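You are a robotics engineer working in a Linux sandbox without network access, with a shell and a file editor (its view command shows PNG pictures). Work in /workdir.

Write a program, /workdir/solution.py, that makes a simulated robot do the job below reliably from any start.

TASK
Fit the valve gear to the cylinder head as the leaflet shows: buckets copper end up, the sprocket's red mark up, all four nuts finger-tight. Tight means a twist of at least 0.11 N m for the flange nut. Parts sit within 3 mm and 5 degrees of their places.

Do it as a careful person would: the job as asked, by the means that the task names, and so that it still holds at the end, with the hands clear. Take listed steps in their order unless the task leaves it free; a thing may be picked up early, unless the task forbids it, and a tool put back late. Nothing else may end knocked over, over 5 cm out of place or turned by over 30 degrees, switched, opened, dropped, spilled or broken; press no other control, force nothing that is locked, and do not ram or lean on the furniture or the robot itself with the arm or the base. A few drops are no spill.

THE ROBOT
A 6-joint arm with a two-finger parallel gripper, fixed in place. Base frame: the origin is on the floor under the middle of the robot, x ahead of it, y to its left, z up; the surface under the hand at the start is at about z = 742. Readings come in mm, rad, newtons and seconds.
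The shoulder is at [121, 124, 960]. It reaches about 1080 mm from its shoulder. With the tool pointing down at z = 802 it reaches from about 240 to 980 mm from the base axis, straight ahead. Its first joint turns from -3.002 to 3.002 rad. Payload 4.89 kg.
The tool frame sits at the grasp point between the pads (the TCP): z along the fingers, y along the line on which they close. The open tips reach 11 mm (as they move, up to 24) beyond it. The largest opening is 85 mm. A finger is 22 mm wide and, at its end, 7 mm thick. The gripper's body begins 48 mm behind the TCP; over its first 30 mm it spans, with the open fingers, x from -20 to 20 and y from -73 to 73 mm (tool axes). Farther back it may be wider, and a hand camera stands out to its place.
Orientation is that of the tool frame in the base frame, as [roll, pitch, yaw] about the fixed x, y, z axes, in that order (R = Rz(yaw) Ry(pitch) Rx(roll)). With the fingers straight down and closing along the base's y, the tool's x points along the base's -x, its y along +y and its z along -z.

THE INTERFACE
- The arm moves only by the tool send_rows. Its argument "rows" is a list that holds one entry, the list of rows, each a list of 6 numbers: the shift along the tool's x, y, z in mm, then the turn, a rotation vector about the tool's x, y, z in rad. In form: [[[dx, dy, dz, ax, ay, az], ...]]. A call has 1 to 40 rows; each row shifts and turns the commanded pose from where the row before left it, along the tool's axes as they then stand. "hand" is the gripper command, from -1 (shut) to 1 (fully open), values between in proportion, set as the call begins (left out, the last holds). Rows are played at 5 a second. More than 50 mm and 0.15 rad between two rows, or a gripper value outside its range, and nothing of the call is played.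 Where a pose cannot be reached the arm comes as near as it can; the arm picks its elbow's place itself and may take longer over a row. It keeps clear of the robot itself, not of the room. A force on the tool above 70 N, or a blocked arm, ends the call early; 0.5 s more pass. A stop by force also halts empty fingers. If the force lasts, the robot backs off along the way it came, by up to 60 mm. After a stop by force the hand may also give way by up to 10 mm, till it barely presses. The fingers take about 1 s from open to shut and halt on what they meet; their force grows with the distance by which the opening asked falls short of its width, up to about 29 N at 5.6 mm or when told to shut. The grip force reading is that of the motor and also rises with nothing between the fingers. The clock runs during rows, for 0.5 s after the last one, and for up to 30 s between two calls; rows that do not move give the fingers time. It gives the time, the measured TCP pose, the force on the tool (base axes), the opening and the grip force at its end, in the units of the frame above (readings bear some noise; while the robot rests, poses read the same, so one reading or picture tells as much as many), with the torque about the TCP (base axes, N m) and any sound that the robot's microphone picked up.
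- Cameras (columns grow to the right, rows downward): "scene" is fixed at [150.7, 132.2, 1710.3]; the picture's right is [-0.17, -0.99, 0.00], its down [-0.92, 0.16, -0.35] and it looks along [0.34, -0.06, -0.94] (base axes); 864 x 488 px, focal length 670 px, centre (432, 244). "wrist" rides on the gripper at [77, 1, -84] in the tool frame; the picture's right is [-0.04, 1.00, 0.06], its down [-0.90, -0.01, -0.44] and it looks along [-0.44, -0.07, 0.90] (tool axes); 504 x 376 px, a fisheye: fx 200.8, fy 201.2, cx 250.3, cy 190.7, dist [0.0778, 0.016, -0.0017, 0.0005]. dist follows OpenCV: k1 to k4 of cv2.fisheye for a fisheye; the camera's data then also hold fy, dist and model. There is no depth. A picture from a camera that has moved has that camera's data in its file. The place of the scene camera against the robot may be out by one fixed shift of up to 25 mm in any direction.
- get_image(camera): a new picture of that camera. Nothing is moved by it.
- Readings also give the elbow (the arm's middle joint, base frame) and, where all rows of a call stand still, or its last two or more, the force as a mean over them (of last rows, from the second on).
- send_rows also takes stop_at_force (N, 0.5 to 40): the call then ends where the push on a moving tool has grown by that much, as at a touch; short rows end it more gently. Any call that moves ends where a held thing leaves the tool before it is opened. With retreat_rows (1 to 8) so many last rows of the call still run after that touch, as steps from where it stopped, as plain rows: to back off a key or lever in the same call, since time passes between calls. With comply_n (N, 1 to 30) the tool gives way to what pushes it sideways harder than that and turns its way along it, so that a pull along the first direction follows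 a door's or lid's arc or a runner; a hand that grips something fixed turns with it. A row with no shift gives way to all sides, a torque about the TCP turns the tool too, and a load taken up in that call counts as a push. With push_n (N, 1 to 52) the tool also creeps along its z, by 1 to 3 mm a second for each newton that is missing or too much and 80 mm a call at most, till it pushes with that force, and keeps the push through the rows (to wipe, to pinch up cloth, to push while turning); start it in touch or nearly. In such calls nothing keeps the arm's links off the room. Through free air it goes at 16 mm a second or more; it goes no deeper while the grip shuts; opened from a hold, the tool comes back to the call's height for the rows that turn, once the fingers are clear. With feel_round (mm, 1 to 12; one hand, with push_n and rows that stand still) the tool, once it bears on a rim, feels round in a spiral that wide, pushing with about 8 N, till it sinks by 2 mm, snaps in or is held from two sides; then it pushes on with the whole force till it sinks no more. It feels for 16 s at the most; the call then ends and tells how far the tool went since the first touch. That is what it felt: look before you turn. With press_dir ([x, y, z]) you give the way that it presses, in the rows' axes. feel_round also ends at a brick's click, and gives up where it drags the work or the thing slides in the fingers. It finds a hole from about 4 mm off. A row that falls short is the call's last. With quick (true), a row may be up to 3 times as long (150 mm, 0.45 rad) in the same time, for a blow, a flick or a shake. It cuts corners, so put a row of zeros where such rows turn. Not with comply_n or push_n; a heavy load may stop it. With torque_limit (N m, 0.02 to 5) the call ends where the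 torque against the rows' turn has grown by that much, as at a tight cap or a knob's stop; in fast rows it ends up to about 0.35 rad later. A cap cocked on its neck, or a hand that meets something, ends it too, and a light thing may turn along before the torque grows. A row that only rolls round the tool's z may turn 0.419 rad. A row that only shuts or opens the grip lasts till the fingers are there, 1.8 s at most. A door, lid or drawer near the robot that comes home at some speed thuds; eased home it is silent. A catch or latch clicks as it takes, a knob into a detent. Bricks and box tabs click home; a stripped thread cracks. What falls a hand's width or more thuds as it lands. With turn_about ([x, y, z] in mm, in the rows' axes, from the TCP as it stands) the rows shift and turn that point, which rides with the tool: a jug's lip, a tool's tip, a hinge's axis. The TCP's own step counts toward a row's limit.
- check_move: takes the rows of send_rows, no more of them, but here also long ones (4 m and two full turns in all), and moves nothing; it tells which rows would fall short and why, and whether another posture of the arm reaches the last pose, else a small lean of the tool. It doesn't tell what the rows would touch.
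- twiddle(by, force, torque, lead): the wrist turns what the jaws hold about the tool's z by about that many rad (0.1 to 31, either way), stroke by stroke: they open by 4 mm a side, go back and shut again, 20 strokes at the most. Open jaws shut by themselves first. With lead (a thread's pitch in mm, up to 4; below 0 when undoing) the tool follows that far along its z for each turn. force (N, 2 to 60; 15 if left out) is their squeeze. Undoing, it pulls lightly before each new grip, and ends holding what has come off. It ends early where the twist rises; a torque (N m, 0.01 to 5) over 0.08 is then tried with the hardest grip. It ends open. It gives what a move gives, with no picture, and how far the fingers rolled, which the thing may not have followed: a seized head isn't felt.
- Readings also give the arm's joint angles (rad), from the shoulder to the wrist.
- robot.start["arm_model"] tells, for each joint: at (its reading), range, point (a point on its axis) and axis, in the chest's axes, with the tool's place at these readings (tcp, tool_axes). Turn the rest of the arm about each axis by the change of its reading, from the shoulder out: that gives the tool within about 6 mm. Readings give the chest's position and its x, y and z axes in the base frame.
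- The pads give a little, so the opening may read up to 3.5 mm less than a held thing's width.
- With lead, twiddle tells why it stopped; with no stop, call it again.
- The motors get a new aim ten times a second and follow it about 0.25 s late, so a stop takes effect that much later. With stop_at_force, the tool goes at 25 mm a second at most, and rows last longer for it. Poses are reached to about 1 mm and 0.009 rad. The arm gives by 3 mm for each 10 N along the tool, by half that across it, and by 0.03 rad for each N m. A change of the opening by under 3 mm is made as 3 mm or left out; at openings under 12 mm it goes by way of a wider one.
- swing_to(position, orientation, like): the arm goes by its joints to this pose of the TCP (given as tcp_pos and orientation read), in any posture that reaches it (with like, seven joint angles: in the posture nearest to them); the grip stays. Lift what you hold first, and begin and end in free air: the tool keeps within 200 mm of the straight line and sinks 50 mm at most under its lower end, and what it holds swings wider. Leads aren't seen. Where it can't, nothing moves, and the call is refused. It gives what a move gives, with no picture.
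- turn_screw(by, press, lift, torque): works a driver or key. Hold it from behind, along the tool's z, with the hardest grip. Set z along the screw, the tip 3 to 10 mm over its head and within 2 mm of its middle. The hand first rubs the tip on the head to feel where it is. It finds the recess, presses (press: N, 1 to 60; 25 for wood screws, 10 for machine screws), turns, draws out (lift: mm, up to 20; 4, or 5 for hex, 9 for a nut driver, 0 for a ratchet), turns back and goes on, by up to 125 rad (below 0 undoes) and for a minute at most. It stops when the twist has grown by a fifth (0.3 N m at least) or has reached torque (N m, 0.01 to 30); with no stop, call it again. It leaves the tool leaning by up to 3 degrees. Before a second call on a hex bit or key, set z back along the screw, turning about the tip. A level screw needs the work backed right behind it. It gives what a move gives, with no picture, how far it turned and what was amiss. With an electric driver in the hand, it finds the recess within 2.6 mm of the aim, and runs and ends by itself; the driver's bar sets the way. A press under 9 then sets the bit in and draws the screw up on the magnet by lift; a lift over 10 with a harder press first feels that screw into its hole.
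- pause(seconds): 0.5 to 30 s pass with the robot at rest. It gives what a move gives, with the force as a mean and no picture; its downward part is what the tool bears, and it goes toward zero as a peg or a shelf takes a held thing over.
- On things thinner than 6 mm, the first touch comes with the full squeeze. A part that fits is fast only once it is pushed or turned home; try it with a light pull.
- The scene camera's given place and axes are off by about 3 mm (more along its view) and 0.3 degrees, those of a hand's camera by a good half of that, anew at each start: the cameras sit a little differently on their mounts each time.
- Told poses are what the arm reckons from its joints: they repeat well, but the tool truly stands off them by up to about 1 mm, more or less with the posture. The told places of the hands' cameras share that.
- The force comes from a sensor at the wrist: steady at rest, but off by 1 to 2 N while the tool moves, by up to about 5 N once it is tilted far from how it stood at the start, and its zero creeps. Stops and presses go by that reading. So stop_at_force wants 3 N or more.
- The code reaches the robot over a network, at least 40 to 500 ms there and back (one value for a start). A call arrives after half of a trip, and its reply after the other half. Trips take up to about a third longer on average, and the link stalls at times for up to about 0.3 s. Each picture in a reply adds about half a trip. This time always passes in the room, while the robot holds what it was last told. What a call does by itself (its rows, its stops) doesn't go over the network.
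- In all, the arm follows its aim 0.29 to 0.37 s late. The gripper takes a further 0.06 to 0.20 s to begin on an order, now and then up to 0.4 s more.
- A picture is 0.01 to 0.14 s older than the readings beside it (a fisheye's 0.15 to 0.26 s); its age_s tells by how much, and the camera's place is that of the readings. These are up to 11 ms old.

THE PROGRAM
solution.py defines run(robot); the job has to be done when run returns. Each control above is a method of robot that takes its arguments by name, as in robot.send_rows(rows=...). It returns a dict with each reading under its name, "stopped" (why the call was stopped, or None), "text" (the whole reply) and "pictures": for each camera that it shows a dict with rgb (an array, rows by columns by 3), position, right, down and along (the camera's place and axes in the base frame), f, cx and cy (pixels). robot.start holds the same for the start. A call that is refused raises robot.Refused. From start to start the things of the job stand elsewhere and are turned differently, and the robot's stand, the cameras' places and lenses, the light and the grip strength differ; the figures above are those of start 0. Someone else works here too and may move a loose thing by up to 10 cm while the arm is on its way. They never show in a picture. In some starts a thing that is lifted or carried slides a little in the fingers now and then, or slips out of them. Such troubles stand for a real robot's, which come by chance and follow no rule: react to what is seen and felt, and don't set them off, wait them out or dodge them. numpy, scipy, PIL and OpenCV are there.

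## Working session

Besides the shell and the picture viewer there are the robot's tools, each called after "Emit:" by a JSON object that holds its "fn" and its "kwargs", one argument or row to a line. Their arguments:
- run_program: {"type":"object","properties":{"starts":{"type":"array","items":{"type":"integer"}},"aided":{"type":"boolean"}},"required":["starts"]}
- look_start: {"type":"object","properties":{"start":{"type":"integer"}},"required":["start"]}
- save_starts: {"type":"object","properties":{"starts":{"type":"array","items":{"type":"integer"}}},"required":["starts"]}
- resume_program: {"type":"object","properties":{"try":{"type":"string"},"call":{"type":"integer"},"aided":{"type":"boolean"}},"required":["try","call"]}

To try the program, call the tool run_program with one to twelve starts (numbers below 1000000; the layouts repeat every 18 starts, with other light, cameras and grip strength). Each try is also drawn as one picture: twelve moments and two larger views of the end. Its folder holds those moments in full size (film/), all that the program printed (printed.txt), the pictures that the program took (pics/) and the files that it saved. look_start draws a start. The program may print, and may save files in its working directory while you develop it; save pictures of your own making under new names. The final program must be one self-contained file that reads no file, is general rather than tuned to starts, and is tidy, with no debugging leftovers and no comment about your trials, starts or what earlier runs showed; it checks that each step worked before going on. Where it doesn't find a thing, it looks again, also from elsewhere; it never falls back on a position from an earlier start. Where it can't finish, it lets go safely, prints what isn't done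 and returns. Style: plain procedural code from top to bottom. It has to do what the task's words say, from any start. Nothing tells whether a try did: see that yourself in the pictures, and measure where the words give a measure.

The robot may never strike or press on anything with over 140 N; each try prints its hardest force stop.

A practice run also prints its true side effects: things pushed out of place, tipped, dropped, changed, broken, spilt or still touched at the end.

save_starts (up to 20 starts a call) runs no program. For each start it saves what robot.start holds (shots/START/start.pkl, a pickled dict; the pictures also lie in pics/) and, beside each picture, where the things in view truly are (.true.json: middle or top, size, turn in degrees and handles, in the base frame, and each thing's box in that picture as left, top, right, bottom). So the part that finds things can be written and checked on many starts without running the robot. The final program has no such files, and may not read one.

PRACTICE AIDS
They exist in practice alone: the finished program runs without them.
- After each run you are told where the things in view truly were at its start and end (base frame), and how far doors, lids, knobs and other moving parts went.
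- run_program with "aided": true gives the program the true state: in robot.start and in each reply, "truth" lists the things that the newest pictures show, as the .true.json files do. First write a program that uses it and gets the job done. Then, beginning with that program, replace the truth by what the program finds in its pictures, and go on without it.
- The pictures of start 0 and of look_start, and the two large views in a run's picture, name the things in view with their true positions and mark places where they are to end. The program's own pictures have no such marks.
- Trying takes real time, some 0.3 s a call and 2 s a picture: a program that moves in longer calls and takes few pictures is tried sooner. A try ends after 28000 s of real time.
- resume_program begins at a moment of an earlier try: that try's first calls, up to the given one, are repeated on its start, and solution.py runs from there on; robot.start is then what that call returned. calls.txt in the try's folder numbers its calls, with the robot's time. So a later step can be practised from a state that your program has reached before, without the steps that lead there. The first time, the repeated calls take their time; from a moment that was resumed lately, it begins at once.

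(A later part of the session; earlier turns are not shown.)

```bash
cd /workdir && cat src/c_arm.py src/d_find.py
```

```text
# ---------------------------------------------------------------- the arm

DOWN = turn(z=PI / 2) @ turn(y=PI)  # fingers down and closing along x, camera toward the robot
TRAVEL = 105.0                      # height of the TCP that clears the studs
LANE = 45.0                         # up to this y the hand may turn without meeting a leaflet
STILL = [0.0] * 6


class Trouble(Exception):
    """A step did not work."""


def note(job, reply):
    tool = shift(*reply["tcp_pos"])
    tool[:3, :3] = Rotation.from_euler("xyz", reply["orientation"]).as_matrix()
    job.tool, job.gap = inv(job.bench) @ tool, reply["finger_gap"]


def outward(job, pose):
    return (pose[:3, 3] - carried(inv(job.bench), job.pivot)) * [1, 1, 0]


def easy_heading(job, pose):
    """The hand's heading at which the last joint stands in the middle of its range."""
    x, y, _ = outward(job, pose)
    return np.arctan2(-x, y) - np.arcsin(min(133 / np.hypot(x, y), 1))


def posture(job, pose):
    """A tool pose as position, lean and heading, the heading within the last joint's range."""
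    lean = unit(np.cross([0, 0, -1], pose[:3, 2])) * np.arccos(np.clip(-pose[2, 2], -1, 1))
    level = turn(*-lean) @ pose @ inv(DOWN)
    easy = easy_heading(job, pose)
    return np.r_[pose[:3, 3], lean[:2], easy + (np.arctan2(level[1, 0], level[0, 0]) - easy + PI) % (2 * PI) - PI]


def steps_through(job, poses, stride, spin=0.14):
    """The poses, with as many between them as keep each step within the stride and the spin."""
    steps = poses[:1]
    for pose in poses[1:]:
        start, end = posture(job, steps[-1]), posture(job, pose)
        way = end - start
        count = int(max(norm(way[:3]) / stride, (norm(way[3:5]) + abs(way[5])) / spin)) + 1
        steps += [shift(x, y, z) @ turn(lean_x, lean_y) @ turn(z=heading) @ DOWN
                  for x, y, z, lean_x, lean_y, heading in np.linspace(start, end, count + 1)[1:]]
    return steps


def rows_through(job, poses, stride, spin=0.14):
    steps = steps_through(job, [job.tool, *poses], stride, spin)
    return [np.r_[step[:3, 3], turn_of(step)].tolist() for step in inv(steps[:-1]) @ steps[1:]]


def play(job, rows, **options):
    """Sends the rows. Returns whether a touch, if one was asked for, ended them."""
    for first in range(0, len(rows), 40):
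        reply = job.robot.send_rows(rows=[rows[first:first + 40]], **options)
        note(job, reply)
        if reply["stopped"] and "as much as was asked" in reply["stopped"]:
            return True
        if reply["stopped"]:
            raise Trouble(reply["stopped"])
    return False


def move(job, poses, stride=45.0, **options):
    if play(job, rows_through(job, poses, stride) + [STILL] * 2, **options):
        raise Trouble("the hand met something")
    if norm(job.tool[:3, 3] - poses[-1][:3, 3]) > 15:
        raise Trouble("the arm fell short")


def creep(job, way, stride, force):
    """Shifts the hand without turning it. Returns whether it met that force."""
    count = int(norm(way) / stride) + 1
    return play(job, [[*(np.array(way) @ job.tool[:3, :3] / count).tolist(), 0, 0, 0]] * count, stop_at_force=force)


def can_reach(job, poses):
    return "would fall short" not in job.robot.check_move(rows=[rows_through(job, poses, 120, 0.45)[:40]])


def settle(job, pose, point):
    """The arm stops a little off its aim: brings a point of the tool frame right over its place."""
    for within in (0.4, 0.45, 0.5, 0.6, 0.7, 0.8):
        miss = carried(pose - job.tool, point) * [1, 1, 0]
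        if norm(miss) < within:
            return
        if creep(job, miss - 0.25 * unit(miss), 5, 8):
            raise Trouble("the hand met something")


def hand_for(gap):
    return float(min(gap / 42.5 - 1, 1))


def set_gap(job, gap):
    note(job, job.robot.send_rows(rows=[[STILL]], hand=hand_for(gap)))


def raised(pose, height=TRAVEL):
    """The pose lifted to the height, and further where the hand leans."""
    return shift(z=max(height + 60 * (1 + pose[2, 2]) - pose[2, 3], 0)) @ pose


def in_lane(pose):
    return shift(y=min(LANE - pose[1, 3], 0)) @ pose


def route(start, end, height=TRAVEL):
    """Straight up, then across to above the end, turning only in the lane."""
    start, end = raised(start, height), raised(end, height)
    if norm(start[:2, 3] - end[:2, 3]) < 25 and norm(turn_of(inv(start) @ end)) < 0.3:
        return [start, end]
    return [start] + [in_lane(stop) for stop in (start, end) if stop[1, 3] > LANE] + [end]


def feel_face(job, spot):
    """Presses lightly on a spot with shut fingers. Returns how much higher than that they came to rest."""
    tool = shift(*spot) @ turn(z=posture(job, job.tool)[5]) @ backed(DOWN, finger_reach(0))
    move(job, [backed(tool, 24)], 8, hand=-1)
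    lower(job, backed(tool, -8), 1.2, 6)
    rise = job.tool[2, 3] - tool[2, 3]
    move(job, [raised(job.tool)], 20)
    return rise


def clearance(points, tool, gap, *loads):
    """The least distance from the points to the hand, its camera, the wrist and the boxes of loads."""
    boxes = np.vstack([hand_boxes(gap), (30, 104, -28, 28, -135, -76), (-55, 55, -55, 55, -310, -150), *loads])
    lows, highs = boxes[:, 0::2], boxes[:, 1::2]
    local = carried(inv(tool), points)
    local = local[((local > lows.min(0) - 20) & (local < highs.max(0) + 20)).all(1), None]
    beyond = np.maximum(lows - local, local - highs)
    return (norm(np.maximum(beyond, 0), axis=2) + np.minimum(beyond.max(2), 0)).min(initial=20)


def backed(tool, length=36.0):
    return tool @ shift(z=-length)


def room(points, tool, gap):
    """The hand's clearance at a pose and on its way there: down from above, then along its fingers."""
    near, above = backed(tool), raised(backed(tool))
    stops = [tool, (tool + near) / 2, near, (near + above) / 2, above, (above + in_lane(above)) / 2, in_lane(above)]
    return min([clearance(points, stop, gap) for stop in stops] + [carried(tool, (104, 0, -76))[2] - TABLE])


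def look(job):
    picture = job.robot.get_image(camera="wrist")["pictures"]["wrist"]
    view = make_view(picture, job.bench @ job.tool, job.gap, job.gains)
    return dict(view, eye=inv(job.bench) @ view["eye"] @ job.camera_fix, tool=job.tool)


def viewpoint(x, y, z, heading=0.0, tilt=0.0):
    """The tool pose that puts the hand's camera at about this place."""
    return shift(x, y, z) @ turn(z=heading) @ DOWN @ turn(y=tilt) @ shift(-80, 0, 83)


def look_from(job, pose):
    move(job, [raised(job.tool), pose] if job.tool[2, 3] < TRAVEL - 3 else [pose], hand=1)
    return look(job)


# ---------------------------------------------------------------- finding things

AREA = (-420, 460, -242, 260)
WIDE_AREA = (-560, 480, -242, 300)
# Places for the camera: x, y and the hand's heading.
SURVEY = [(40, -160, 0), (290, -150, 0), (290, 0, 0), (230, 100, 1.5), (50, 100, 1.5), (-130, 100, 1.5),
          (40, 10, 0), (-230, 10, 0), (-230, -150, 0)]
SECOND_SURVEY = [(-420, -150, 0), (-420, 0, 0), (-280, 90, -1.5), (-40, 110, -1.5), (150, 110, -1.5),
                 (420, -20, 0), (400, -150, 0), (170, -90, 0), (-90, -90, 0)]
HEAD_SURVEY = [(60, -80, 0), (-60, -80, 0), (-140, 0, -1.5), (-50, 0, -1.5), (50, 0, 1.5), (140, 0, 1.5)]

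# The ways in which a thing can lie on a level face, the right way up first,
# each with the angle through which it has to turn before it looks the same again.
RESTS = {
    "holder": [(SAME, PI)],
    "cradle": [(SAME, PI)],
    "camshaft": [(shift(z=34), 2 * PI), (shift(z=18) @ turn(y=-0.08), 2 * PI)],
    "pipe": [(shift(z=33), PI), (shift(z=6) @ turn(x=1.5), 2 * PI)],
    "cap": [(shift(z=9), PI), (shift(z=8) @ turn(y=PI / 2), 2 * PI), (shift(z=9) @ turn(y=PI), PI)],
    "bucket": [(shift(z=13.5), 0), (shift(z=13) @ turn(y=PI / 2), 2 * PI), (shift(z=13.5) @ turn(y=PI), 0)],
    "nut": [(shift(z=7), 0), (shift(z=7.4) @ turn(y=1.73), 2 * PI), (shift(z=7) @ turn(y=PI), 0)],
}
ROUND = ("bucket", "nut")
LEAST_MATCH = {"head": 0.42, "leaflet": 0.35, "holder": 0.35, "cradle": 0.15, "camshaft": 0.33,
               "pipe": 0.28, "cap": 0.4, "bucket": 0.34, "nut": 0.33}
SURE = {"camshaft": 0.66, "pipe": 0.8, "cap": 0.85, "bucket": 0.69, "nut": 0.76}


def screens(job, but=None):
    return [solid for thing in job.things if thing is not but for solid in posed(thing.pose, SHAPES[thing.kind])["solids"]]


def outline_points(kind, pose):
    return carried(pose, SHAPES[kind]["edges"][:, 0])


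def obstacles(job, but=None):
    points = np.vstack(job.clutter + [outline_points(thing.kind, thing.pose) for thing in job.things if thing is not but])
    return points[np.unique(np.round(points / 4), axis=0, return_index=True)[1]]


def nearest_views(views, pose, count):
    return sorted(views, key=lambda view: norm(view["eye"][:3, 3] - pose[:3, 3]))[:count]


def around(spot, reach):
    return np.repeat(spot[:2], 2) + np.array([-1, 1, -1, 1]) * reach


def head_in(view, area):
    poses = [fit([view], "head", pose, [5, 5, 15, 0, 0, 0.05], reaches=(6, 5, 4, 3, 2))
             for pose in sweep([view], "head", SAME, area, 5, cell=2.5)]
    best = max(poses, key=lambda pose: match([view], "head", pose), default=None)
    return best if poses and match([view], "head", best) > LEAST_MATCH["head"] else None


def rebase(job, frame):
    job.bench, job.tool = job.bench @ frame, inv(frame) @ job.tool


def find_head(job):
    """Looks for the head where the scene camera shows it, then all over the bench."""
    scene = make_view(job.robot.start["pictures"]["scene"])
    guess = head_in(dict(scene, eye=inv(job.bench) @ scene["eye"]), (-800, 800, 50, 850))
    places = [turn(z=bearing) @ shift(y=540) for bearing in (0, -0.45, -0.9, -1.35, 0.45, 0.9, 1.35)]
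    for place in places if guess is None else [guess] + places:
        move(job, [raised(job.tool, 310), place @ viewpoint(0, -110, 393)])
        head = head_in(look(job), around(place[:2, 3], 260))
        if head is not None:
            return rebase(job, head)
    raise Trouble("the cylinder head is not to be seen")


def head_and_camera(views, head, height_spread):
    """The head's pose and the camera's offset on the hand with which the pictures agree."""
    def arrange(values):
        return [(dict(view, eye=view["eye"] @ nudge(values[6:])), head @ nudge(values)) for view in views]

    values = adjust(arrange, "head", [5, 5, height_spread, 0.002, 0.002, 0.05, 4, 4, 4, 0.01, 0.01, 0.01],
                    reaches=(7, 6, 5, 4, 3, 3, 2, 1.5, 1.5, 1.5))
    if min(match([view], "head", pose) for view, pose in arrange(values)) < LEAST_MATCH["head"]:
        raise Trouble("the pictures of the head do not agree")
    return head @ nudge(values), nudge(values[6:])


def calibrate(job):
    """Measures the head's pose, the camera's seat on the hand and the colour of the light."""
    move(job, [viewpoint(0, -80, 393)])
    views = [look_from(job, viewpoint(*spot)) for spot in (
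        (0, -60, 290), (0, -10, 190), (-20, 0, 190, -1.57), (-90, 0, 170, -1.57, -0.3),
        (20, 0, 190, 1.57), (90, 0, 170, 1.57, -0.3), (0, -140, 200))]
    head, _ = head_and_camera(views, SAME, 10)
    move(job, [raised(head @ shift(y=-15) @ DOWN)], hand=-1)
    rise = feel_face(job, carried(head, (0, -15, 0)))
    if abs(rise) > 6:
        raise Trouble("the head is not felt where it is seen")
    head, job.camera_fix = head_and_camera(views, shift(z=rise) @ head, 0)
    face = carried(head, level_grid((-8, 8, -30, 30), 4, 0))
    grey = sample(views[0]["rgb"], project(dict(views[0], eye=views[0]["eye"] @ job.camera_fix), face)).mean((0, 1))
    job.gains = grey.mean() / grey
    rebase(job, head)
    job.things = [SimpleNamespace(kind="head", pose=SAME, loose=False)]


def roll_by_mark(views, pose):
    """The camshaft's pose, rolled so that its red mark lies where the pictures show red."""
    poses = [pose @ turn(x=roll) for roll in np.arange(-PI, PI, 0.06)]
    bar = np.array([(x, 0, z) for x in (105.5, 113.5) for z in (14, 20, 26)])
    red = [sum(likeness(sample(view["rgb"], project(view, carried(rolled, bar))), RED).sum() for view in views)
           for rolled in poses]
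    return poses[np.argmax(np.roll(red, 1) + red + np.roll(red, -1))]


def is_upright(pose):
    return pose[2, 2] > 0.7


def underside(kind, pose):
    return outline_points(kind, pose)[:, 2].min()


def looseness(kind, pose, resting=True):
    """How far a thing's pose may be off: less so where it rests on a face of known height."""
    if kind == "camshaft":
        return [3, 3, 5, 0.1, 0.1, 0.05]
    spin = 0 if kind in ROUND and abs(pose[2, 2]) > 0.99 else 0.1
    return [3, 3, 0.5, 0.01, 0.01, spin] if resting else [3, 3, 4, 0.2, 0.2, spin]


def smooth_back(views, pose):
    """How evenly lit a cap's upper face is between its holes: not so where the groove lies on top."""
    spots = carried(pose, level_grid((-3, 4, -15, 16), 3, 9))
    shades = [np.ptp(np.log(sample(view["rgb"], project(view, spots)).sum((1, 2)) + 1)) for view in views]
    return np.clip(1.7 - 8 * np.median(shades), 0, 1)


def merit(views, kind, pose, solids):
    """How sure it is that the thing lies there; zero where its edges or its colours are missing."""
    edges = match(views, kind, pose, solids)
    colour = smooth_back(views, pose) if kind == "cap" and is_upright(pose) else colour_match(views, kind, pose)
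    if kind == "bucket" and is_upright(pose @ turn(y=PI)):
        colour = -colour_match(views, kind, pose @ turn(y=PI))
    colour_shows = kind in ("nut", "pipe") or (kind == "bucket" and is_upright(pose))
    on_bench = pose[1, 3] > AREA[2] and underside(kind, pose) > TABLE - (20 if kind == "camshaft" else 5)
    if edges < LEAST_MATCH[kind] or (colour_shows and colour < 0.25) or not on_bench:
        return 0.0
    return edges + 0.3 * colour


def overlaps(job, kind, pose):
    """Whether a thing at this pose would reach well into one that is already known."""
    points = outline_points(kind, pose)[::5]
    core = points + 3 * unit(points.mean(0) - points)
    core = core[core[:, 2] >= np.median(core[:, 2])]
    inside = [(core @ planes[:, :3].T < planes[:, 3] + 1).all(1) for planes in screens(job)]
    twins = [thing for thing in job.things if thing.kind == kind and apart(thing.pose, pose) < 14]
    return np.any(inside, 0).mean() > 0.25 or bool(twins)


def guesses(views, kind, area, rests, levels=(TABLE,), count=12):
    """Rough poses at which a thing of this kind may lie in the area."""
    cell = 2.0 if kind in ("camshaft", "cradle", "holder") else 1.5
    poses = [pose for level in levels for rest, span in rests
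             for pose in sweep(views, kind, shift(z=level) @ rest, area, count, (0, span), cell)]
    return poses + [shift(z=PLATE - TABLE) @ pose for pose in poses if (abs(pose[:3, 3] - [0, 0, -40]) < [125, 62, 9]).all()]


def surest(things):
    return sorted(things, key=lambda thing: -thing.score)


def sightings(job, views, kind, poses, resting=True):
    """The things that the pictures bear out near the poses, the surest first."""
    solids, things = screens(job), []
    for pose in poses:
        if not overlaps(job, kind, pose):
            near = nearest_views(views, pose, 3 if resting else 5)
            pose = roll_by_mark(near, pose) if kind == "camshaft" else pose
            if not resting:
                pose = fit(near, kind, pose, looseness(kind, pose, False), solids, (7, 6, 5))
            pose = fit(near, kind, pose, looseness(kind, pose, resting), solids)
            things.append(SimpleNamespace(kind=kind, pose=pose, score=merit(near, kind, pose, solids), loose=kind in SEATS))
    things = surest(thing for thing in things if thing.score and not overlaps(job, kind, thing.pose))
    return [thing for i, thing in enumerate(things) if all(apart(thing.pose, other.pose) > 12 for other in things[:i])]


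def apart(pose, other):
    return norm((pose - other)[:3, 3])


def is_unmoved(thing, old):
    return thing.kind == old.kind and apart(thing.pose, old.pose) < 4 and thing.pose[:3, 2] @ old.pose[:3, 2] > 0.9


def close_views(job, kind, pose):
    """Pictures of a place from four sides, taken as low as the hand has room."""
    points, views = np.vstack([obstacles(job), outline_points(kind, pose)]), []
    x, y, z = pose[:3, 3]
    for heading in easy_heading(job, pose) + np.array([2.3, 0.8, -0.8, -2.3, 0]):
        tools = [shift(x, min(y, 140), z + height) @ turn(z=heading) @ DOWN for height in (55, 100, 150, 250)]
        tools = [tool for tool in tools if room(points, tool, 85) > 9]
        if tools and len(views) < 4 and can_reach(job, route(job.tool, tools[0]) + tools[:1]):
            move(job, route(job.tool, tools[0]) + tools[:1], hand=1)
            views.append(look(job))
    return views


def tumbled(job, views, kind, area):
    """Rough poses of a part that may lie anyhow in the area, also aslant or on top of something."""
    slants = [turn(x=tilt) @ turn(z=spin) for tilt in np.linspace(0, PI, 9)
              for spin in np.linspace(0, PI, 1 + int(7.9 * np.sin(tilt) * (kind not in ROUND)), endpoint=False)]
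    if kind == "camshaft":
        slants = [turn(y=tilt) for tilt in (-0.4, -0.22, 0.12, 0.3)]
    rests = RESTS[kind] + [(shift(z=-underside(kind, pose)) @ pose, 2 * PI) for pose in slants]
    levels = [TABLE, TABLE + 11] + [0, 8.5, 22, 40] * bool((np.array(area) * [1, -1, 1, -1] < [97, 97, 53, 53]).all())
    poses = [pose for view in views for pose in guesses([view], kind, area, rests, levels, 1)]
    solids = screens(job)
    return sorted((pose for pose in poses if not overlaps(job, kind, pose)),
                  key=lambda pose: -match(views, kind, pose, solids) - 0.3 * colour_match(views, kind, pose))[:60]


def examine(job, kind, pose):
    """Looks closely for a part near the pose. Returns a list with the part, if it is there."""
    views = close_views(job, kind, pose)
    if not views:
        return []
    area = around(pose[:2, 3], 110 if kind == "camshaft" else 30)
    things = sightings(job, views, kind, [pose] + tumbled(job, views, kind, area), False)[:1]
    # Much the same outline shows when the part lies on another of its sides.
    poses = [thing.pose @ turn(y=over) for thing in things for over in (-PI / 2, PI / 2, PI)]
    things = surest(things + sightings(job, views, kind, poses, False))
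    return [thing for thing in things[:1] if thing.score > SURE[kind] - 0.13]


def chart_surroundings(job, views):
    """Notes what the hand has to keep clear of: fixtures, leaflets and the neighbours' things."""
    for kind in ("holder", "cradle"):
        job.things += sightings(job, views, kind, guesses(views, kind, AREA, RESTS[kind]))[:1]
    job.clutter = [block(-97, 97, -55, -41, -40, -6)["edges"][:, 0]]
    for area in ((-800, -380, 60, 280), (-250, 250, 60, 280), (330, 800, 40, 280)):
        for pose in sweep(views, "leaflet", shift(z=TABLE), area, 1, (-0.6, 0.6), 3):
            near = nearest_views(views, pose, 3)
            pose = fit(near, "leaflet", pose, [5, 5, 0, 0, 0, 0.05])
            if match(near, "leaflet", pose) > LEAST_MATCH["leaflet"]:
                job.things.append(SimpleNamespace(kind="leaflet", pose=pose, loose=False))
                sheet = carried(LEAFLET_LEAN, level_grid((-210, 211, 0, 301), 15, 0))
                props = [sheet[:, [0, -1]] * [1, 1 - share, 1] + [0, 200 * share, 0] for share in (0.25, 0.5, 0.75, 1)]
                job.clutter.append(carried(pose, np.hstack([sheet, *props]).reshape(-1, 3)))
    area = (-560, 620, -250, 160)
    gaudy = (abs(tints(from_above(views, area, 4, TABLE + 25))) > 0.65).astype(np.uint8)
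    gaudy = cv2.morphologyEx(gaudy, cv2.MORPH_OPEN, np.ones((11, 11)))
    job.clutter.append(level_grid(area, 4, TABLE + 32)[cv2.morphologyEx(gaudy, cv2.MORPH_GRADIENT, np.ones((2, 2))) > 0])


def missing(job, kind):
    return len(SEATS[kind]) - sum(thing.kind == kind for thing in job.things)


def admit(job, kind, leads):
    """Examines one lead after another for missing parts. A doubtful find counts only if no sure one follows."""
    doubtful = []
    for pose in leads:
        if missing(job, kind):
            for thing in examine(job, kind, pose):
                (job.things if thing.score > SURE[kind] else doubtful).append(thing)
    job.things += [thing for thing in surest(doubtful)[:1] if missing(job, kind) and not overlaps(job, kind, thing.pose)]


def without_parts(job, view):
    """The view with a picture that is 0 on the known parts and 1 elsewhere."""
    mask = np.ones(view["clear"].shape, np.float32)
    for thing in job.things:
        pixels = project(view, outline_points(thing.kind, thing.pose)).astype(np.int32)
        for pixel in pixels.tolist() if thing.kind in SEATS else ():
            cv2.circle(mask, pixel, 3, 0, -1)
        if thing.kind in ROUND:
            cv2.fillConvexPoly(mask, cv2.convexHull(pixels), 0)
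    return dict(view, rgb=mask)


def changed_spots(job, views):
    """The places where something lies that was not there at first and is not known, the plainest first."""
    then, now, unknown = [cv2.GaussianBlur(from_above(some[:len(SURVEY)], WIDE_AREA, 3, TABLE + 8), (0, 0), 0.8)
                          for some in (job.first_views, views, [without_parts(job, view) for view in views])]
    then, now = np.log(then + 20), np.log(now + 20)
    ground = cv2.medianBlur((40 * now).astype(np.uint8), 21) / np.float32(40)
    change = np.minimum(abs(now - then - cv2.blur(now - then, (31, 31))).max(2), abs(now - ground).max(2))
    change = cv2.GaussianBlur(change * unknown, (0, 0), 2)
    peaks = (change == cv2.dilate(change, np.ones((15, 15)))) & (change > 0.08)
    spots = [shift(*spot) for spot in level_grid(WIDE_AREA, 3, TABLE)[peaks][np.argsort(-change[peaks])]]
    return [shift(z=(10 - TABLE) * on_head(spot, -15)) @ spot for spot in spots]


def head_views(job):
    return [look_from(job, viewpoint(x, y, 190, heading)) for x, y, heading in HEAD_SURVEY]


def leads_on_head(job, kind):
    """Poses at which a part may lie in the head's corners, which the survey does not see into."""
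    views = head_views(job)
    poses = [seat @ turn(y=over) for seat in SEATS[kind] for over in (0, PI)]
    poses += tumbled(job, views, kind, (-130, 130, -70, 70))
    return [thing.pose for thing in sightings(job, views, kind, poses, False)[:3]]


def survey(job, wanted):
    """Finds the parts that are not fitted yet, and searches on if one of the wanted kind has fallen."""
    before = [thing for thing in job.things if thing.loose]
    untouched = [thing for thing in before if thing is not job.part]
    places = SURVEY + SECOND_SURVEY * (job.mishaps > 1)
    views = [look_from(job, viewpoint(x, y, 230, heading)) for x, y, heading in places]
    job.things = [thing for thing in job.things if not thing.loose]
    first, leads = not job.first_views, {kind: [] for kind in SEATS}
    if first:
        job.first_views = views
        chart_surroundings(job, views)
    for kind in ("camshaft", "pipe", "cap", "bucket", "nut"):
        rests = RESTS[kind][:2 if kind == "camshaft" else 1] if missing(job, kind) else []
        poses = guesses(views, kind, AREA, rests, count=10 * len(SEATS[kind]))
        poses += [old.pose for old in before if old.kind == kind]
        if kind == wanted and job.mishaps:
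            poses += [shift(z=lift) @ seat for seat in open_seats(job, kind) for lift in (0, 8)]
        for thing in sightings(job, views, kind, poses):
            # The nuts beyond this job's end of the bench belong to the gearbox.
            foreign = kind == "nut" and thing.pose[0, 3] < -290
            if foreign or not missing(job, kind) or overlaps(job, kind, thing.pose):
                continue
            if (first and thing.score > SURE[kind] - 0.05) or any(is_unmoved(thing, old) for old in untouched):
                job.things.append(thing)
            elif len(leads[kind]) < missing(job, kind) + 1:
                leads[kind].append(thing.pose)
    for kind in sorted(SEATS, key=lambda kind: kind == wanted):
        leads[kind] += [old.pose for old in untouched if old.kind == kind and not overlaps(job, kind, old.pose)]
        if kind == wanted and missing(job, kind):
            leads[kind] += leads_on_head(job, kind) if job.mishaps > 1 else []
            leads[kind] += [spot @ RESTS[kind][0][0] for spot in changed_spots(job, views)[:3 + 2 * job.mishaps]]
        admit(job, kind, leads[kind])
```

```bash
cd /workdir && cat src/e_work.py
```

```text
# ---------------------------------------------------------------- choosing a grip

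# The parts' places, in the leaflet's order.
SEATS = {
    "bucket": [shift(x, 0, -5) for x in BORES],
    "pipe": [shift(0, 44.3, 15)],
    "camshaft": [shift(0, 0, 22)],
    "cap": [shift(x, 0, 31) for x in (-50, 50)],
    "nut": [shift(x, y, 47) for x, y in STUDS],
}
# How high above its seat a part first meets the head, and how high it is let go.
ENTRY = {"bucket": (18.5, 5), "pipe": (14, 0), "camshaft": (9, 0), "cap": (30, 5), "nut": (12, 7)}

# The ways to pinch a part, first the one that it is fitted by: the hand's pose there in the
# part's frame, the part's width and how far the fingertips go past that point.
ACROSS_Y, ACROSS_Z = turn(z=PI / 2) @ DOWN, turn(y=PI / 2) @ DOWN
PINCHES = {
    "bucket": [(ACROSS_Y, 26, -1.5), (ACROSS_Y, 26, 4), (ACROSS_Z, 27, 4)],
    "pipe": [(shift(z=22) @ ACROSS_Y, 12, 7), (shift(z=-5) @ DOWN, 46, 4), (shift(z=22) @ ACROSS_Z, 14, 3)],
    "camshaft": [(shift(x=5) @ ACROSS_Y, 14.6, 7)],
    "cap": [(DOWN, 16, 1), (shift(z=2) @ ACROSS_Y, 66, 3), (shift(y=20) @ ACROSS_Z, 18, 3)],
    "nut": [(ACROSS_Y, 13.8, 2.5), (ACROSS_Y, 15, 2), (ACROSS_Z, 14, 3)],
}
SPARE = 8.0  # how much wider than the part the jaws open


def roll_of(pose):
    return np.arctan2(pose[2, 1], pose[2, 2])


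def on_head(pose, margin=0):
    return (abs(pose[:2, 3] - [0, 6]) + margin < [97, 47]).all()


def stances(thing):
    """Poses that look the same as the thing's own; for a fallen part, the one that is most like its rest."""
    pose, is_round = thing.pose, thing.kind in ROUND
    if thing.kind == "camshaft":
        return [pose]
    if abs(pose[2, 2]) > 0.99:
        return [pose @ turn(z=spin) for spin in np.arange(0, 2 * PI, PI / 12 if is_round else PI)]
    return [pose @ turn(z=np.arctan2(-pose[2, 1], -pose[2, 0]) if is_round else PI * (pose[2, 0] > pose[2, 1]))]


def awkwardness(job, points, tool, gap):
    """A cost for a tool pose: little room, a far turn, a lean, the wrist near the robot, a failure there."""
    if tool[2, 2] > -0.54 or abs(tool[2, 1]) > 0.5:
        return np.inf
    off_heading = abs(posture(job, tool)[5] - easy_heading(job, tool))
    if off_heading > 2.7:
        return np.inf
    space = room(points, tool, gap)
    crowding = max(330 - norm(outward(job, tool @ shift(z=-300))), 0)
    failures = sum(apart(tool, bad) < 10 and norm(turn_of(inv(bad) @ tool)) < 0.3 for bad in job.bad_grips)
    return (30 * np.exp(-space / 3) + 100 * max(0.5 - space, 0) + off_heading ** 2 + 30 * (1 + tool[2, 2])
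            + crowding + 50 * failures)


def hindrance(thing, solids, tool):
    """A cost for a grip by which the thing cannot be drawn out, or in which the camera does not see it."""
    top = np.c_[circle(5.5, *thing.pose[:2, 3], 6), [outline_points(thing.kind, thing.pose)[:, 2].max()] * 6]
    caught = thing.kind == "nut" and hidden(top, backed(tool, 300)[:3, 3], solids).any()
    return 1000 * caught + 25 * hidden(top - [0, 0, 6], carried(tool, (77, 0, -84)), solids).mean()


def ways(job, thing, pinches, pitches, goals):
    """The ways to carry the thing to one of the goals, which are pairs of a pose and a cost."""
    points, solids, poses, found = obstacles(job, thing), screens(job, thing), stances(thing), []
    floor = max(underside(thing.kind, thing.pose), 0 if on_head(thing.pose) else TABLE)
    for pinch, width, depth in pinches:
        for grip in [pinch @ turn(y=pitch) @ turn(z=flip) for pitch in pitches for flip in (0, PI)]:
            up, height = (poses[0] @ grip)[2, :3], (poses[0] @ grip @ shift(z=depth))[2, 3]
            if up[2] > -0.54:
                continue
            # To keep the fingertips off the floor, hold a standing part higher and a lying one less deep.
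            lack = max(floor + 1.2 + abs(up[:2]) @ [11, width / 2 + 8] - height, 0)
            relief = lack * up if len(poses) > 1 else np.array([0, 0, lack / up[2]])
            grip = grip @ shift(*relief) @ shift(z=depth - finger_reach(width))
            sides = (0, -7, 7) if len(pitches) > 1 and up[2] < -0.985 else (0,)
            takes = [(pose, grip @ shift(side)) for pose in poses for side in sides]
            taking = [awkwardness(job, points, pose @ grip, width + SPARE) + hindrance(thing, solids, pose @ grip)
                      for pose, grip in takes] + 2 * abs(np.tile(sides, len(poses)))
            if min(taking) < 1000:
                pose, grip = takes[np.argmin(taking)]
                giving = [awkwardness(job, points, goal @ grip, width + SPARE) + cost for goal, cost in goals]
                found.append(SimpleNamespace(cost=min(taking) + min(giving) + 4 * norm(relief), grip=grip, width=width,
                                             pose=pose, goal=goals[np.argmin(giving)][0]))
    return found


def ways_to_seat(job, thing, seat):
    kind = thing.kind
    pinch, width, depth = PINCHES[kind][0]
    seat = shift(z=ENTRY[kind][1]) @ seat
    goals = [seat @ turn(z=spin) for spin in np.arange(0, 2 * PI, PI / 2 if kind == "nut" else PI)]
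    if kind == "camshaft":
        pinch, goals = turn(x=-roll_of(thing.pose)) @ pinch, [seat @ turn(x=roll_of(thing.pose))]
    found = ways(job, thing, [(pinch, width, depth)], [0], [(goal, 0) for goal in goals])
    for way in found:
        # The camera sees the held camshaft best with the sprocket on its side.
        way.cost += 20 * (kind == "camshaft" and way.grip[0, 0] < 0)
    return found


def free_spots(job, thing):
    """Three places on the bench that are far from everything and from one another."""
    spots = level_grid((-270, 251, -140, 21), 10, TABLE).reshape(-1, 3)
    space, chosen = cKDTree(obstacles(job, thing)[:, :2]).query(spots[:, :2])[0], []
    for _ in range(3):
        chosen.append(spots[space.argmax()])
        space[norm(spots - chosen[-1], axis=1) < 100] = 0
    return chosen


def righting_cost(job, points, pose, gap):
    """How awkward it will be to take a lying part aslant from its top end, so as to stand it up."""
    if abs(pose[2, 2]) > 0.5:
        return 0
    tool = shift(*pose[:3, 3]) @ turn(z=np.arctan2(-pose[0, 2], pose[1, 2])) @ turn(x=-0.7) @ DOWN @ shift(z=-22)
    return min(100, *[awkwardness(job, points, tool @ turn(z=flip), gap) for flip in (0, PI)])


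def ways_aside(job, thing):
    """The ways to set the thing down in the open, as nearly the right way up as can be."""
    kind, points = thing.kind, obstacles(job, thing)
    rests = [rest for rest, _ in RESTS[kind][kind == "pipe":]] + [shift(z=9) @ turn(y=0.3)] * (kind == "nut")
    poses = [shift(*spot) @ turn(z=heading) @ rest
             for spot in free_spots(job, thing) for heading in np.arange(0, 2 * PI, PI / 4) for rest in rests]
    if kind == "pipe":
        poses += [holder.pose @ turn(z=heading) @ RESTS[kind][0][0]
                  for holder in job.things if holder.kind == "holder" for heading in (0, PI)]
    # The more often the part was set down already, the more a step toward upright is worth.
    worth = 150 + 70 * job.detours
    goals = [(pose, worth * (min(thing.pose[2, 2] + 1, 1) - pose[2, 2]) + righting_cost(job, points, pose, PINCHES[kind][1][1] + SPARE))
             for pose in poses]
    pitches = np.arange(-4, 5, 2) if thing.pose[2, 2] > 0.99 else np.arange(32)
    found = ways(job, thing, PINCHES[kind][kind in ROUND:], pitches * PI / 16, goals)
    for way in found:
        # To aim the pipe's legs at their holes, the camera has to see them from above.
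        way.cost += 50 * (kind == "pipe" and is_upright(way.goal) and (way.goal @ way.grip)[2, 0] < 0)
    return found


def ways_to_drag(job, thing):
    """The ways to slide a hemmed-in thing toward more room, with the shut fingertips on its top."""
    points, heights = obstacles(job, thing), outline_points(thing.kind, thing.pose)[:, 2]
    walls, start = cKDTree(points[points[:, 2] > heights.min() + 4, :2]), thing.pose[:2, 3]
    gap = PINCHES[thing.kind][0][1] + SPARE
    grips = [shift(*thing.pose[:3, 3]) @ turn(z=heading) @ DOWN @ shift(z=-21) for heading in np.arange(0, PI, PI / 6)]
    slides = []
    for slide in np.vstack([circle(length, corners=16) for length in (6, 10, 15, 21, 28)]):
        space = walls.query(start + np.linspace(0, 1, 8)[:, None] * slide)[0]
        if on_head(shift(*slide) @ thing.pose, 5) == on_head(thing.pose):
            jaws = max(clearance(points, shift(*slide) @ grip, gap) for grip in grips)
            scraping = max(min(space[0], 9) - space.min(), 0)
            slides.append((3 * max(25 - space[-1], 0) + 5 * max(8 - jaws, 0) + 30 * scraping, *slide))
    found = []
    for heading in np.arange(0, 2 * PI, PI / 6):
        for x, y in [(0, 0), *oblong(-7, 7, -3, 3)]:
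            tool = shift(*start, heights.max()) @ turn(z=heading) @ DOWN @ shift(x, y, -finger_reach(0))
            taking = awkwardness(job, points, tool, 0) + abs(x)
            found += [SimpleNamespace(cost=cost + taking + awkwardness(job, points, shift(dx, dy) @ tool, 0), width=0,
                                      grip=inv(thing.pose) @ tool, pose=thing.pose, goal=shift(dx, dy) @ thing.pose)
                      for cost, dx, dy in sorted(slides)[:5]]
    return found


def best_way(job, found):
    for way in sorted(found, key=lambda way: way.cost)[:12]:
        take, give = way.pose @ way.grip, way.goal @ way.grip
        if way.cost < 1000 and can_reach(job, route(job.tool, backed(take)) + [take] + route(take, give) + [give]):
            return way
    return None


def plan(job, thing, seat):
    """Chooses how to take the thing. Returns that way, and whether it leads to the seat."""
    best = direct = best_way(job, ways_to_seat(job, thing, seat))
    if thing.kind != "camshaft" and (not direct or direct.cost > 80):
        aside = best_way(job, ways_aside(job, thing))
        if aside and (not direct or aside.cost + 50 < direct.cost):
            best = aside
        if not best or job.mishaps == 4 or room(obstacles(job, thing), best.pose @ best.grip, best.width + SPARE) < -1:
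            best = best_way(job, ways_to_drag(job, thing)) or best
    if not best:
        raise Trouble(f"there is no way to take the {thing.kind}")
    return best, best is direct


# ---------------------------------------------------------------- handling parts

def lower(job, tool, stride, force, line=(0, 0, 1)):
    """Goes down along the line to the tool pose's height. Returns whether it met that force."""
    return creep(job, np.multiply(line, (tool - job.tool)[2, 3] / line[2]), stride, force)


def hand_view(job):
    """A picture of the hand's camera, placed in the tool frame."""
    view = look(job)
    return dict(view, eye=inv(job.tool) @ view["eye"])


def check_hold(job, kind, width):
    if abs(job.gap - width) > (2.0 if width == PINCHES[kind][0][1] else 2.8):
        raise Trouble(f"the jaws do not hold the {kind} as they should")


def pick(job, thing, way):
    """Grips the thing, watching it on the way down. Returns its pose in the tool frame."""
    kind, solids, views = thing.kind, screens(job, thing), []
    move(job, route(job.tool, backed(way.pose @ way.grip)), hand=hand_for(way.width + SPARE))
    for distance in (36, 26):
        views.append(look(job))
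        way.pose = fit(views, kind, way.pose, looseness(kind, way.pose), solids)
        in_sight = len(edges_seen(views[-1], kind, way.pose, solids)) > 30
        least = LEAST_MATCH[kind] * (1 if is_upright(way.pose) else 0.5)
        if in_sight and match(views[-1:], kind, way.pose, solids) < least:
            raise Trouble(f"the {kind} is not where it was")
        tool = way.pose @ way.grip
        move(job, [backed(tool, distance)], 5, stop_at_force=8)
    settle(job, backed(tool, 26), (0, 0, 20))
    touched = lower(job, tool, 1.5, 5, tool[:3, 2]) and lower(job, shift(z=1.5) @ tool, 0.7, 5, tool[:3, 2])
    if touched and job.tool[2, 3] > tool[2, 3] + 3:
        raise Trouble(f"the fingers met something beside the {kind}")
    set_gap(job, 0)
    check_hold(job, kind, way.width)
    held = inv(way.grip)
    held[[0, 2], 3] = (inv(job.tool) @ way.pose)[[0, 2], 3]
    held = fit([hand_view(job)], kind, held, [0.7, 0.3, 0.3, 0.003, 0.01, 0.003])
    # A nut is small enough to lie under something, so it leaves by the way the fingers came.
    if kind == "nut" and tool[2, 2] > -0.99:
        move(job, [backed(job.tool)], 12)
    return held


def held_now(job, kind, held):
    """How the part sits in the fingers by now: it may have slid down or swung between the pads."""
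    view, pads = hand_view(job), shift(z=finger_reach(job.gap) - 6)
    edges = edges_seen(view, kind, held, ())
    tries = [(shift(*-slide * job.tool[2, :3] * [1, 0, 1]) @ pads @ turn(y=swing) @ inv(pads) @ held,
              0.006 * abs(slide) + 0.3 * abs(swing))
             for slide in np.arange(-3, 13, 0.75) for swing in np.linspace(-0.24, 0.24, 25)]
    held = max(tries, key=lambda pair: agreement(view, pair[0], edges).mean() - pair[1])[0]
    # Held across its two legs, the pipe can also turn askew.
    askew = 0.04 if kind == "pipe" and job.gap > 30 else 0.003
    return fit([view], kind, held, [0.3 if kind in ROUND else 1, 0.3, 2, askew, 0.015, askew], reaches=(3, 2, 1.5, 1.5))


def low_route(job, kind, held, end):
    """A route for a held part that climbs no higher than it has to, to clear what stands in its way."""
    points, corners = obstacles(job, job.part), outline_points(kind, held)
    load = np.c_[corners.min(0), corners.max(0)].ravel()
    stops = steps_through(job, route(job.tool, end, TRAVEL + 35 * (kind == "pipe")), 25)
    sinks = np.zeros(len(stops))
    for i, stop in enumerate(stops):
        for sink in np.linspace(0, underside(kind, stop @ held) - TABLE - 35, 14):
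            if clearance(points, shift(z=-sink) @ stop, job.gap, load) < 14:
                break
            sinks[i] = sink
    sinks = np.maximum(np.minimum.accumulate(sinks), np.minimum.accumulate(sinks[::-1])[::-1])
    return [shift(z=14) @ job.tool] + [shift(z=-sinks[max(i - 1, 0):i + 2].min()) @ stop for i, stop in enumerate(stops)]


def bring(job, kind, way, held, height):
    """Carries the part to this height over the way's goal. Returns how it is held there."""
    over = shift(z=height + 14) @ way.goal @ inv(held)
    if norm((job.tool - over)[:2, 3]) < 8 and norm(turn_of(inv(job.tool) @ over)) < 0.1:
        move(job, [shift(z=(over - job.tool)[2, 3]) @ job.tool, over], 10)
    else:
        move(job, low_route(job, kind, held, over) + [over], 25)
    check_hold(job, kind, way.width)
    held = held_now(job, kind, held)
    tool = way.goal @ inv(held)
    move(job, [shift(z=height) @ tool], 4, stop_at_force=10)
    settle(job, tool, carried(inv(tool), [*way.goal[:2, 3], underside(kind, way.goal)]))
    return held


def peck(job, tool):
    """Tries the places round the tool pose with light touches, for a hold that is too weak to push with."""
    for x, y in [(0, 0), *circle(1, corners=4), (0, 2), (0, -2)]:
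        settle(job, shift(x, y) @ tool, (0, 0, 20))
        lower(job, tool, 1, 3.5)
        if job.tool[2, 3] - tool[2, 3] < 4.5:
            return
        creep(job, (0, 0, 4), 2, 8)


def insert(job, kind, way, held):
    """Lowers the part into its holes or onto its studs, feeling for them where it meets a rim."""
    entry, release = ENTRY[kind]
    # A camshaft that is rolled far stands on its lobes, a little above its seat.
    leeway = 3 + 2.5 * (not is_upright(way.goal)) if kind in ("nut", "camshaft") else 4.5
    for attempt in range(5):
        held = bring(job, kind, way, held, entry - release + 4)
        tool = way.goal @ inv(held)
        if kind == "camshaft":
            lower(job, tool, 1, 7 + 2 * attempt)
        elif way.width != PINCHES[kind][0][1]:
            peck(job, tool)
        elif lower(job, shift(z=-4 * (kind == "nut")) @ tool, 1, 4):
            rim, down = job.tool[2, 3], (-job.tool[2, :3]).tolist()
            note(job, job.robot.send_rows(rows=[[STILL] * 2], push_n=9, feel_round=4, press_dir=down))
            if kind == "nut" and 3.3 < rim - job.tool[2, 3] < 6:
                return check_hold(job, kind, way.width)
        elif kind == "nut":
            continue
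        if job.tool[2, 3] - tool[2, 3] < leeway:
            return check_hold(job, kind, way.width)
    raise Trouble(f"the {kind} does not go in")


def set_down(job, kind, way, held):
    if kind == "pipe" and is_upright(way.goal):
        return insert(job, kind, way, held)
    held = bring(job, kind, way, held, 8)
    lower(job, shift(z=-2) @ way.goal @ inv(held), 0.6, 3.5)


def transfer(job, thing, way, seat):
    """Takes the part to the seat, or without one to the way's goal. If that fails, puts it back."""
    job.bad_grips.append(way.pose @ way.grip)
    held = pick(job, thing, way)
    job.bad_grips.pop()
    try:
        if seat is None:
            set_down(job, thing.kind, way, held)
        elif thing.kind != "nut" or apart(way.pose, seat) > 9:
            insert(job, thing.kind, way, held)
    except Trouble:
        if abs(job.gap - way.width) < 4:
            way.goal = way.pose
            set_down(job, thing.kind, way, held)
        raise


def drag(job, way):
    tool, slide = way.pose @ way.grip, (way.goal - way.pose)[:3, 3]
    move(job, route(job.tool, tool), hand=-1)
    move(job, [shift(z=15) @ tool], 5, stop_at_force=8)
    if not lower(job, shift(z=-5) @ tool, 1, 3) or job.tool[2, 3] > tool[2, 3] + 5:
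        job.bad_grips.append(tool)
        raise Trouble("the fingertips did not come down on the part")
    play(job, [[*(slide @ job.tool[:3, :3] / 16).tolist(), 0, 0, 0]] * 16, push_n=4)


def let_go(job):
    set_gap(job, job.gap + SPARE)
    move(job, [backed(job.tool)], 8)


def tighten(job):
    """Runs the nut down. A weak grip slips early, so the twist asked for falls toward what is needed."""
    for torque in (0.17, 0.17, 0.17, 0.15, 0.135, 0.135, 0.125, 0.125):
        reply = job.robot.twiddle(by=25, force=15, torque=torque, lead=1.25)
        note(job, reply)
        if "rose to the torque" in reply["text"]:
            return
        if job.gap < 5:
            break
    raise Trouble("the nut does not get tight")


def press_home(job, kind, seat):
    rise = feel_face(job, (*seat[:2, 3], outline_points(kind, seat)[:, 2].max()))
    print("   press", kind, round(rise, 1))
    if abs(rise) > 2.7:
        raise Trouble(f"the {kind} is not in its seat")


def time_camshaft(job, thing):
    """Checks that the camshaft lies in its seat, and turns it by the sprocket until the mark is up."""
    seat, solids = SEATS["camshaft"][0], screens(job, thing)
    for _ in range(9):
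        views = [look_from(job, viewpoint(*spot)) for spot in ((190, 0, 170, 1.57), (90, -70, 175))]
        thing.pose = fit(views, "camshaft", roll_by_mark(views, seat), [1, 0.5, 2, 0.1, 0.03, 0.005], solids)
        roll = roll_of(thing.pose)
        print("   timing", thing.pose[:3, 3], round(np.degrees(roll), 1), round(merit(views, "camshaft", thing.pose, solids), 2))
        if not merit(views, "camshaft", thing.pose, solids) or apart(thing.pose, seat) > (3 if abs(roll) < 1 else 4.5):
            raise Trouble("the camshaft is not in its seat")
        if abs(roll) < 0.03:
            return
        tools = [seat @ turn(x=lean) @ shift(109.5 + thing.pose[0, 3], 0, 13 + finger_reach(0)) @ DOWN
                 for lean in np.linspace(0.5, -0.5, 9) * np.clip(roll, -1, 1)]
        move(job, route(job.tool, tools[0]), hand=hand_for(19))
        move(job, [tools[0]], 5, stop_at_force=8)
        set_gap(job, 0)
        move(job, [tool @ inv(tools[0]) @ job.tool for tool in tools[1:]], 4)
        let_go(job)
    raise Trouble("the sprocket's mark does not stay up")


def fit_one(job, kind):
    """Takes one loose part of the kind to its seat, or a step toward where it can be taken from."""
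    loose = [thing for thing in job.things if thing.kind == kind and thing.loose]
    if not loose:
        raise Trouble(f"no {kind} is to be seen")
    # A part that lies on the head is in the way and comes first, then those that stand upright.
    thing = job.part = max(loose, key=lambda thing: 4 * (thing.pose[2, 3] > -15) + thing.pose[2, 2] + thing.score)
    seats = open_seats(job, kind)
    seat = next((seat for seat in seats if norm((seat - thing.pose)[:2, 3]) < 3), seats[0])
    way, direct = plan(job, thing, seat)
    if way.width:
        transfer(job, thing, way, seat if direct else None)
        if direct and kind == "nut":
            tighten(job)
        let_go(job)
    else:
        drag(job, way)
    job.detours = 0 if direct else job.detours + 1
    if not direct:
        job.things = [other for other in job.things if other is not thing]
        job.things += examine(job, kind, way.goal)
        return
    if kind == "camshaft":
        time_camshaft(job, thing)
    else:
        press_home(job, kind, seat)
    thing.pose, thing.loose = seat, False


def open_seats(job, kind):
    return [seat for seat in SEATS[kind]
            if not any(thing.kind == kind and not thing.loose and apart(thing.pose, seat) < 5 for thing in job.things)]


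def fit_all(job, kind):
    """Fills all seats of a kind, looking the bench over again after each mishap."""
    for _ in range(30):
        if not open_seats(job, kind):
            return
        if job.mishaps > 7:
            break
        try:
            if job.mishaps or missing(job, kind):
                survey(job, kind)
            fit_one(job, kind)
            job.mishaps = 0
        except (Trouble, job.robot.Refused) as trouble:
            print(f"Trying again: {trouble}")
            job.mishaps += 1
            let_go(job)
    raise Trouble(f"a {kind} could not be fitted")


def inspect(job):
    """Looks the finished head over, and strikes off a pipe or nut that no longer shows at its seat."""
    time_camshaft(job, next(thing for thing in job.things if thing.kind == "camshaft"))
    views = head_views(job)
    for thing in [thing for thing in job.things if thing.kind in ("pipe", "nut")]:
        near, solids = nearest_views(views, thing.pose, 4), screens(job, thing)
        pose = fit(near, thing.kind, thing.pose, [1, 1, 2, 0, 0, 0], solids)
        print("   inspect", thing.kind, (pose - thing.pose)[:3, 3], round(merit(near, thing.kind, pose, solids), 2))
        if not merit(near, thing.kind, pose, solids) or apart(pose, thing.pose) > 4:
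            job.things = [other for other in job.things if other is not thing]


def run(robot):
    start = robot.start
    job = SimpleNamespace(robot=robot, bench=shift(z=742 - TABLE) @ turn(z=-PI / 2), camera_fix=SAME, gains=1.0,
                          pivot=np.add(start["chest position"], start["arm_model"]["point"][0]),
                          things=[], clutter=[], first_views=[], part=None, bad_grips=[], detours=0, mishaps=0)
    note(job, start)
    try:
        find_head(job)
        calibrate(job)
        for kind in SEATS:
            fit_all(job, kind)
        inspect(job)
        for kind in SEATS:
            fit_all(job, kind)
        print("The valve gear is fitted.")
    except (Trouble, robot.Refused) as trouble:
        undone = [f"{len(open_seats(job, kind))} x {kind}" for kind in SEATS if open_seats(job, kind)]
        print(f"Stopped: {trouble}. Not fitted: {', '.join(undone) or 'nothing'}.")
    try:
        move(job, [raised(job.tool, 280)], hand=1)
    except (Trouble, robot.Refused) as trouble:
        print(f"The hand could not be drawn back: {trouble}")
```

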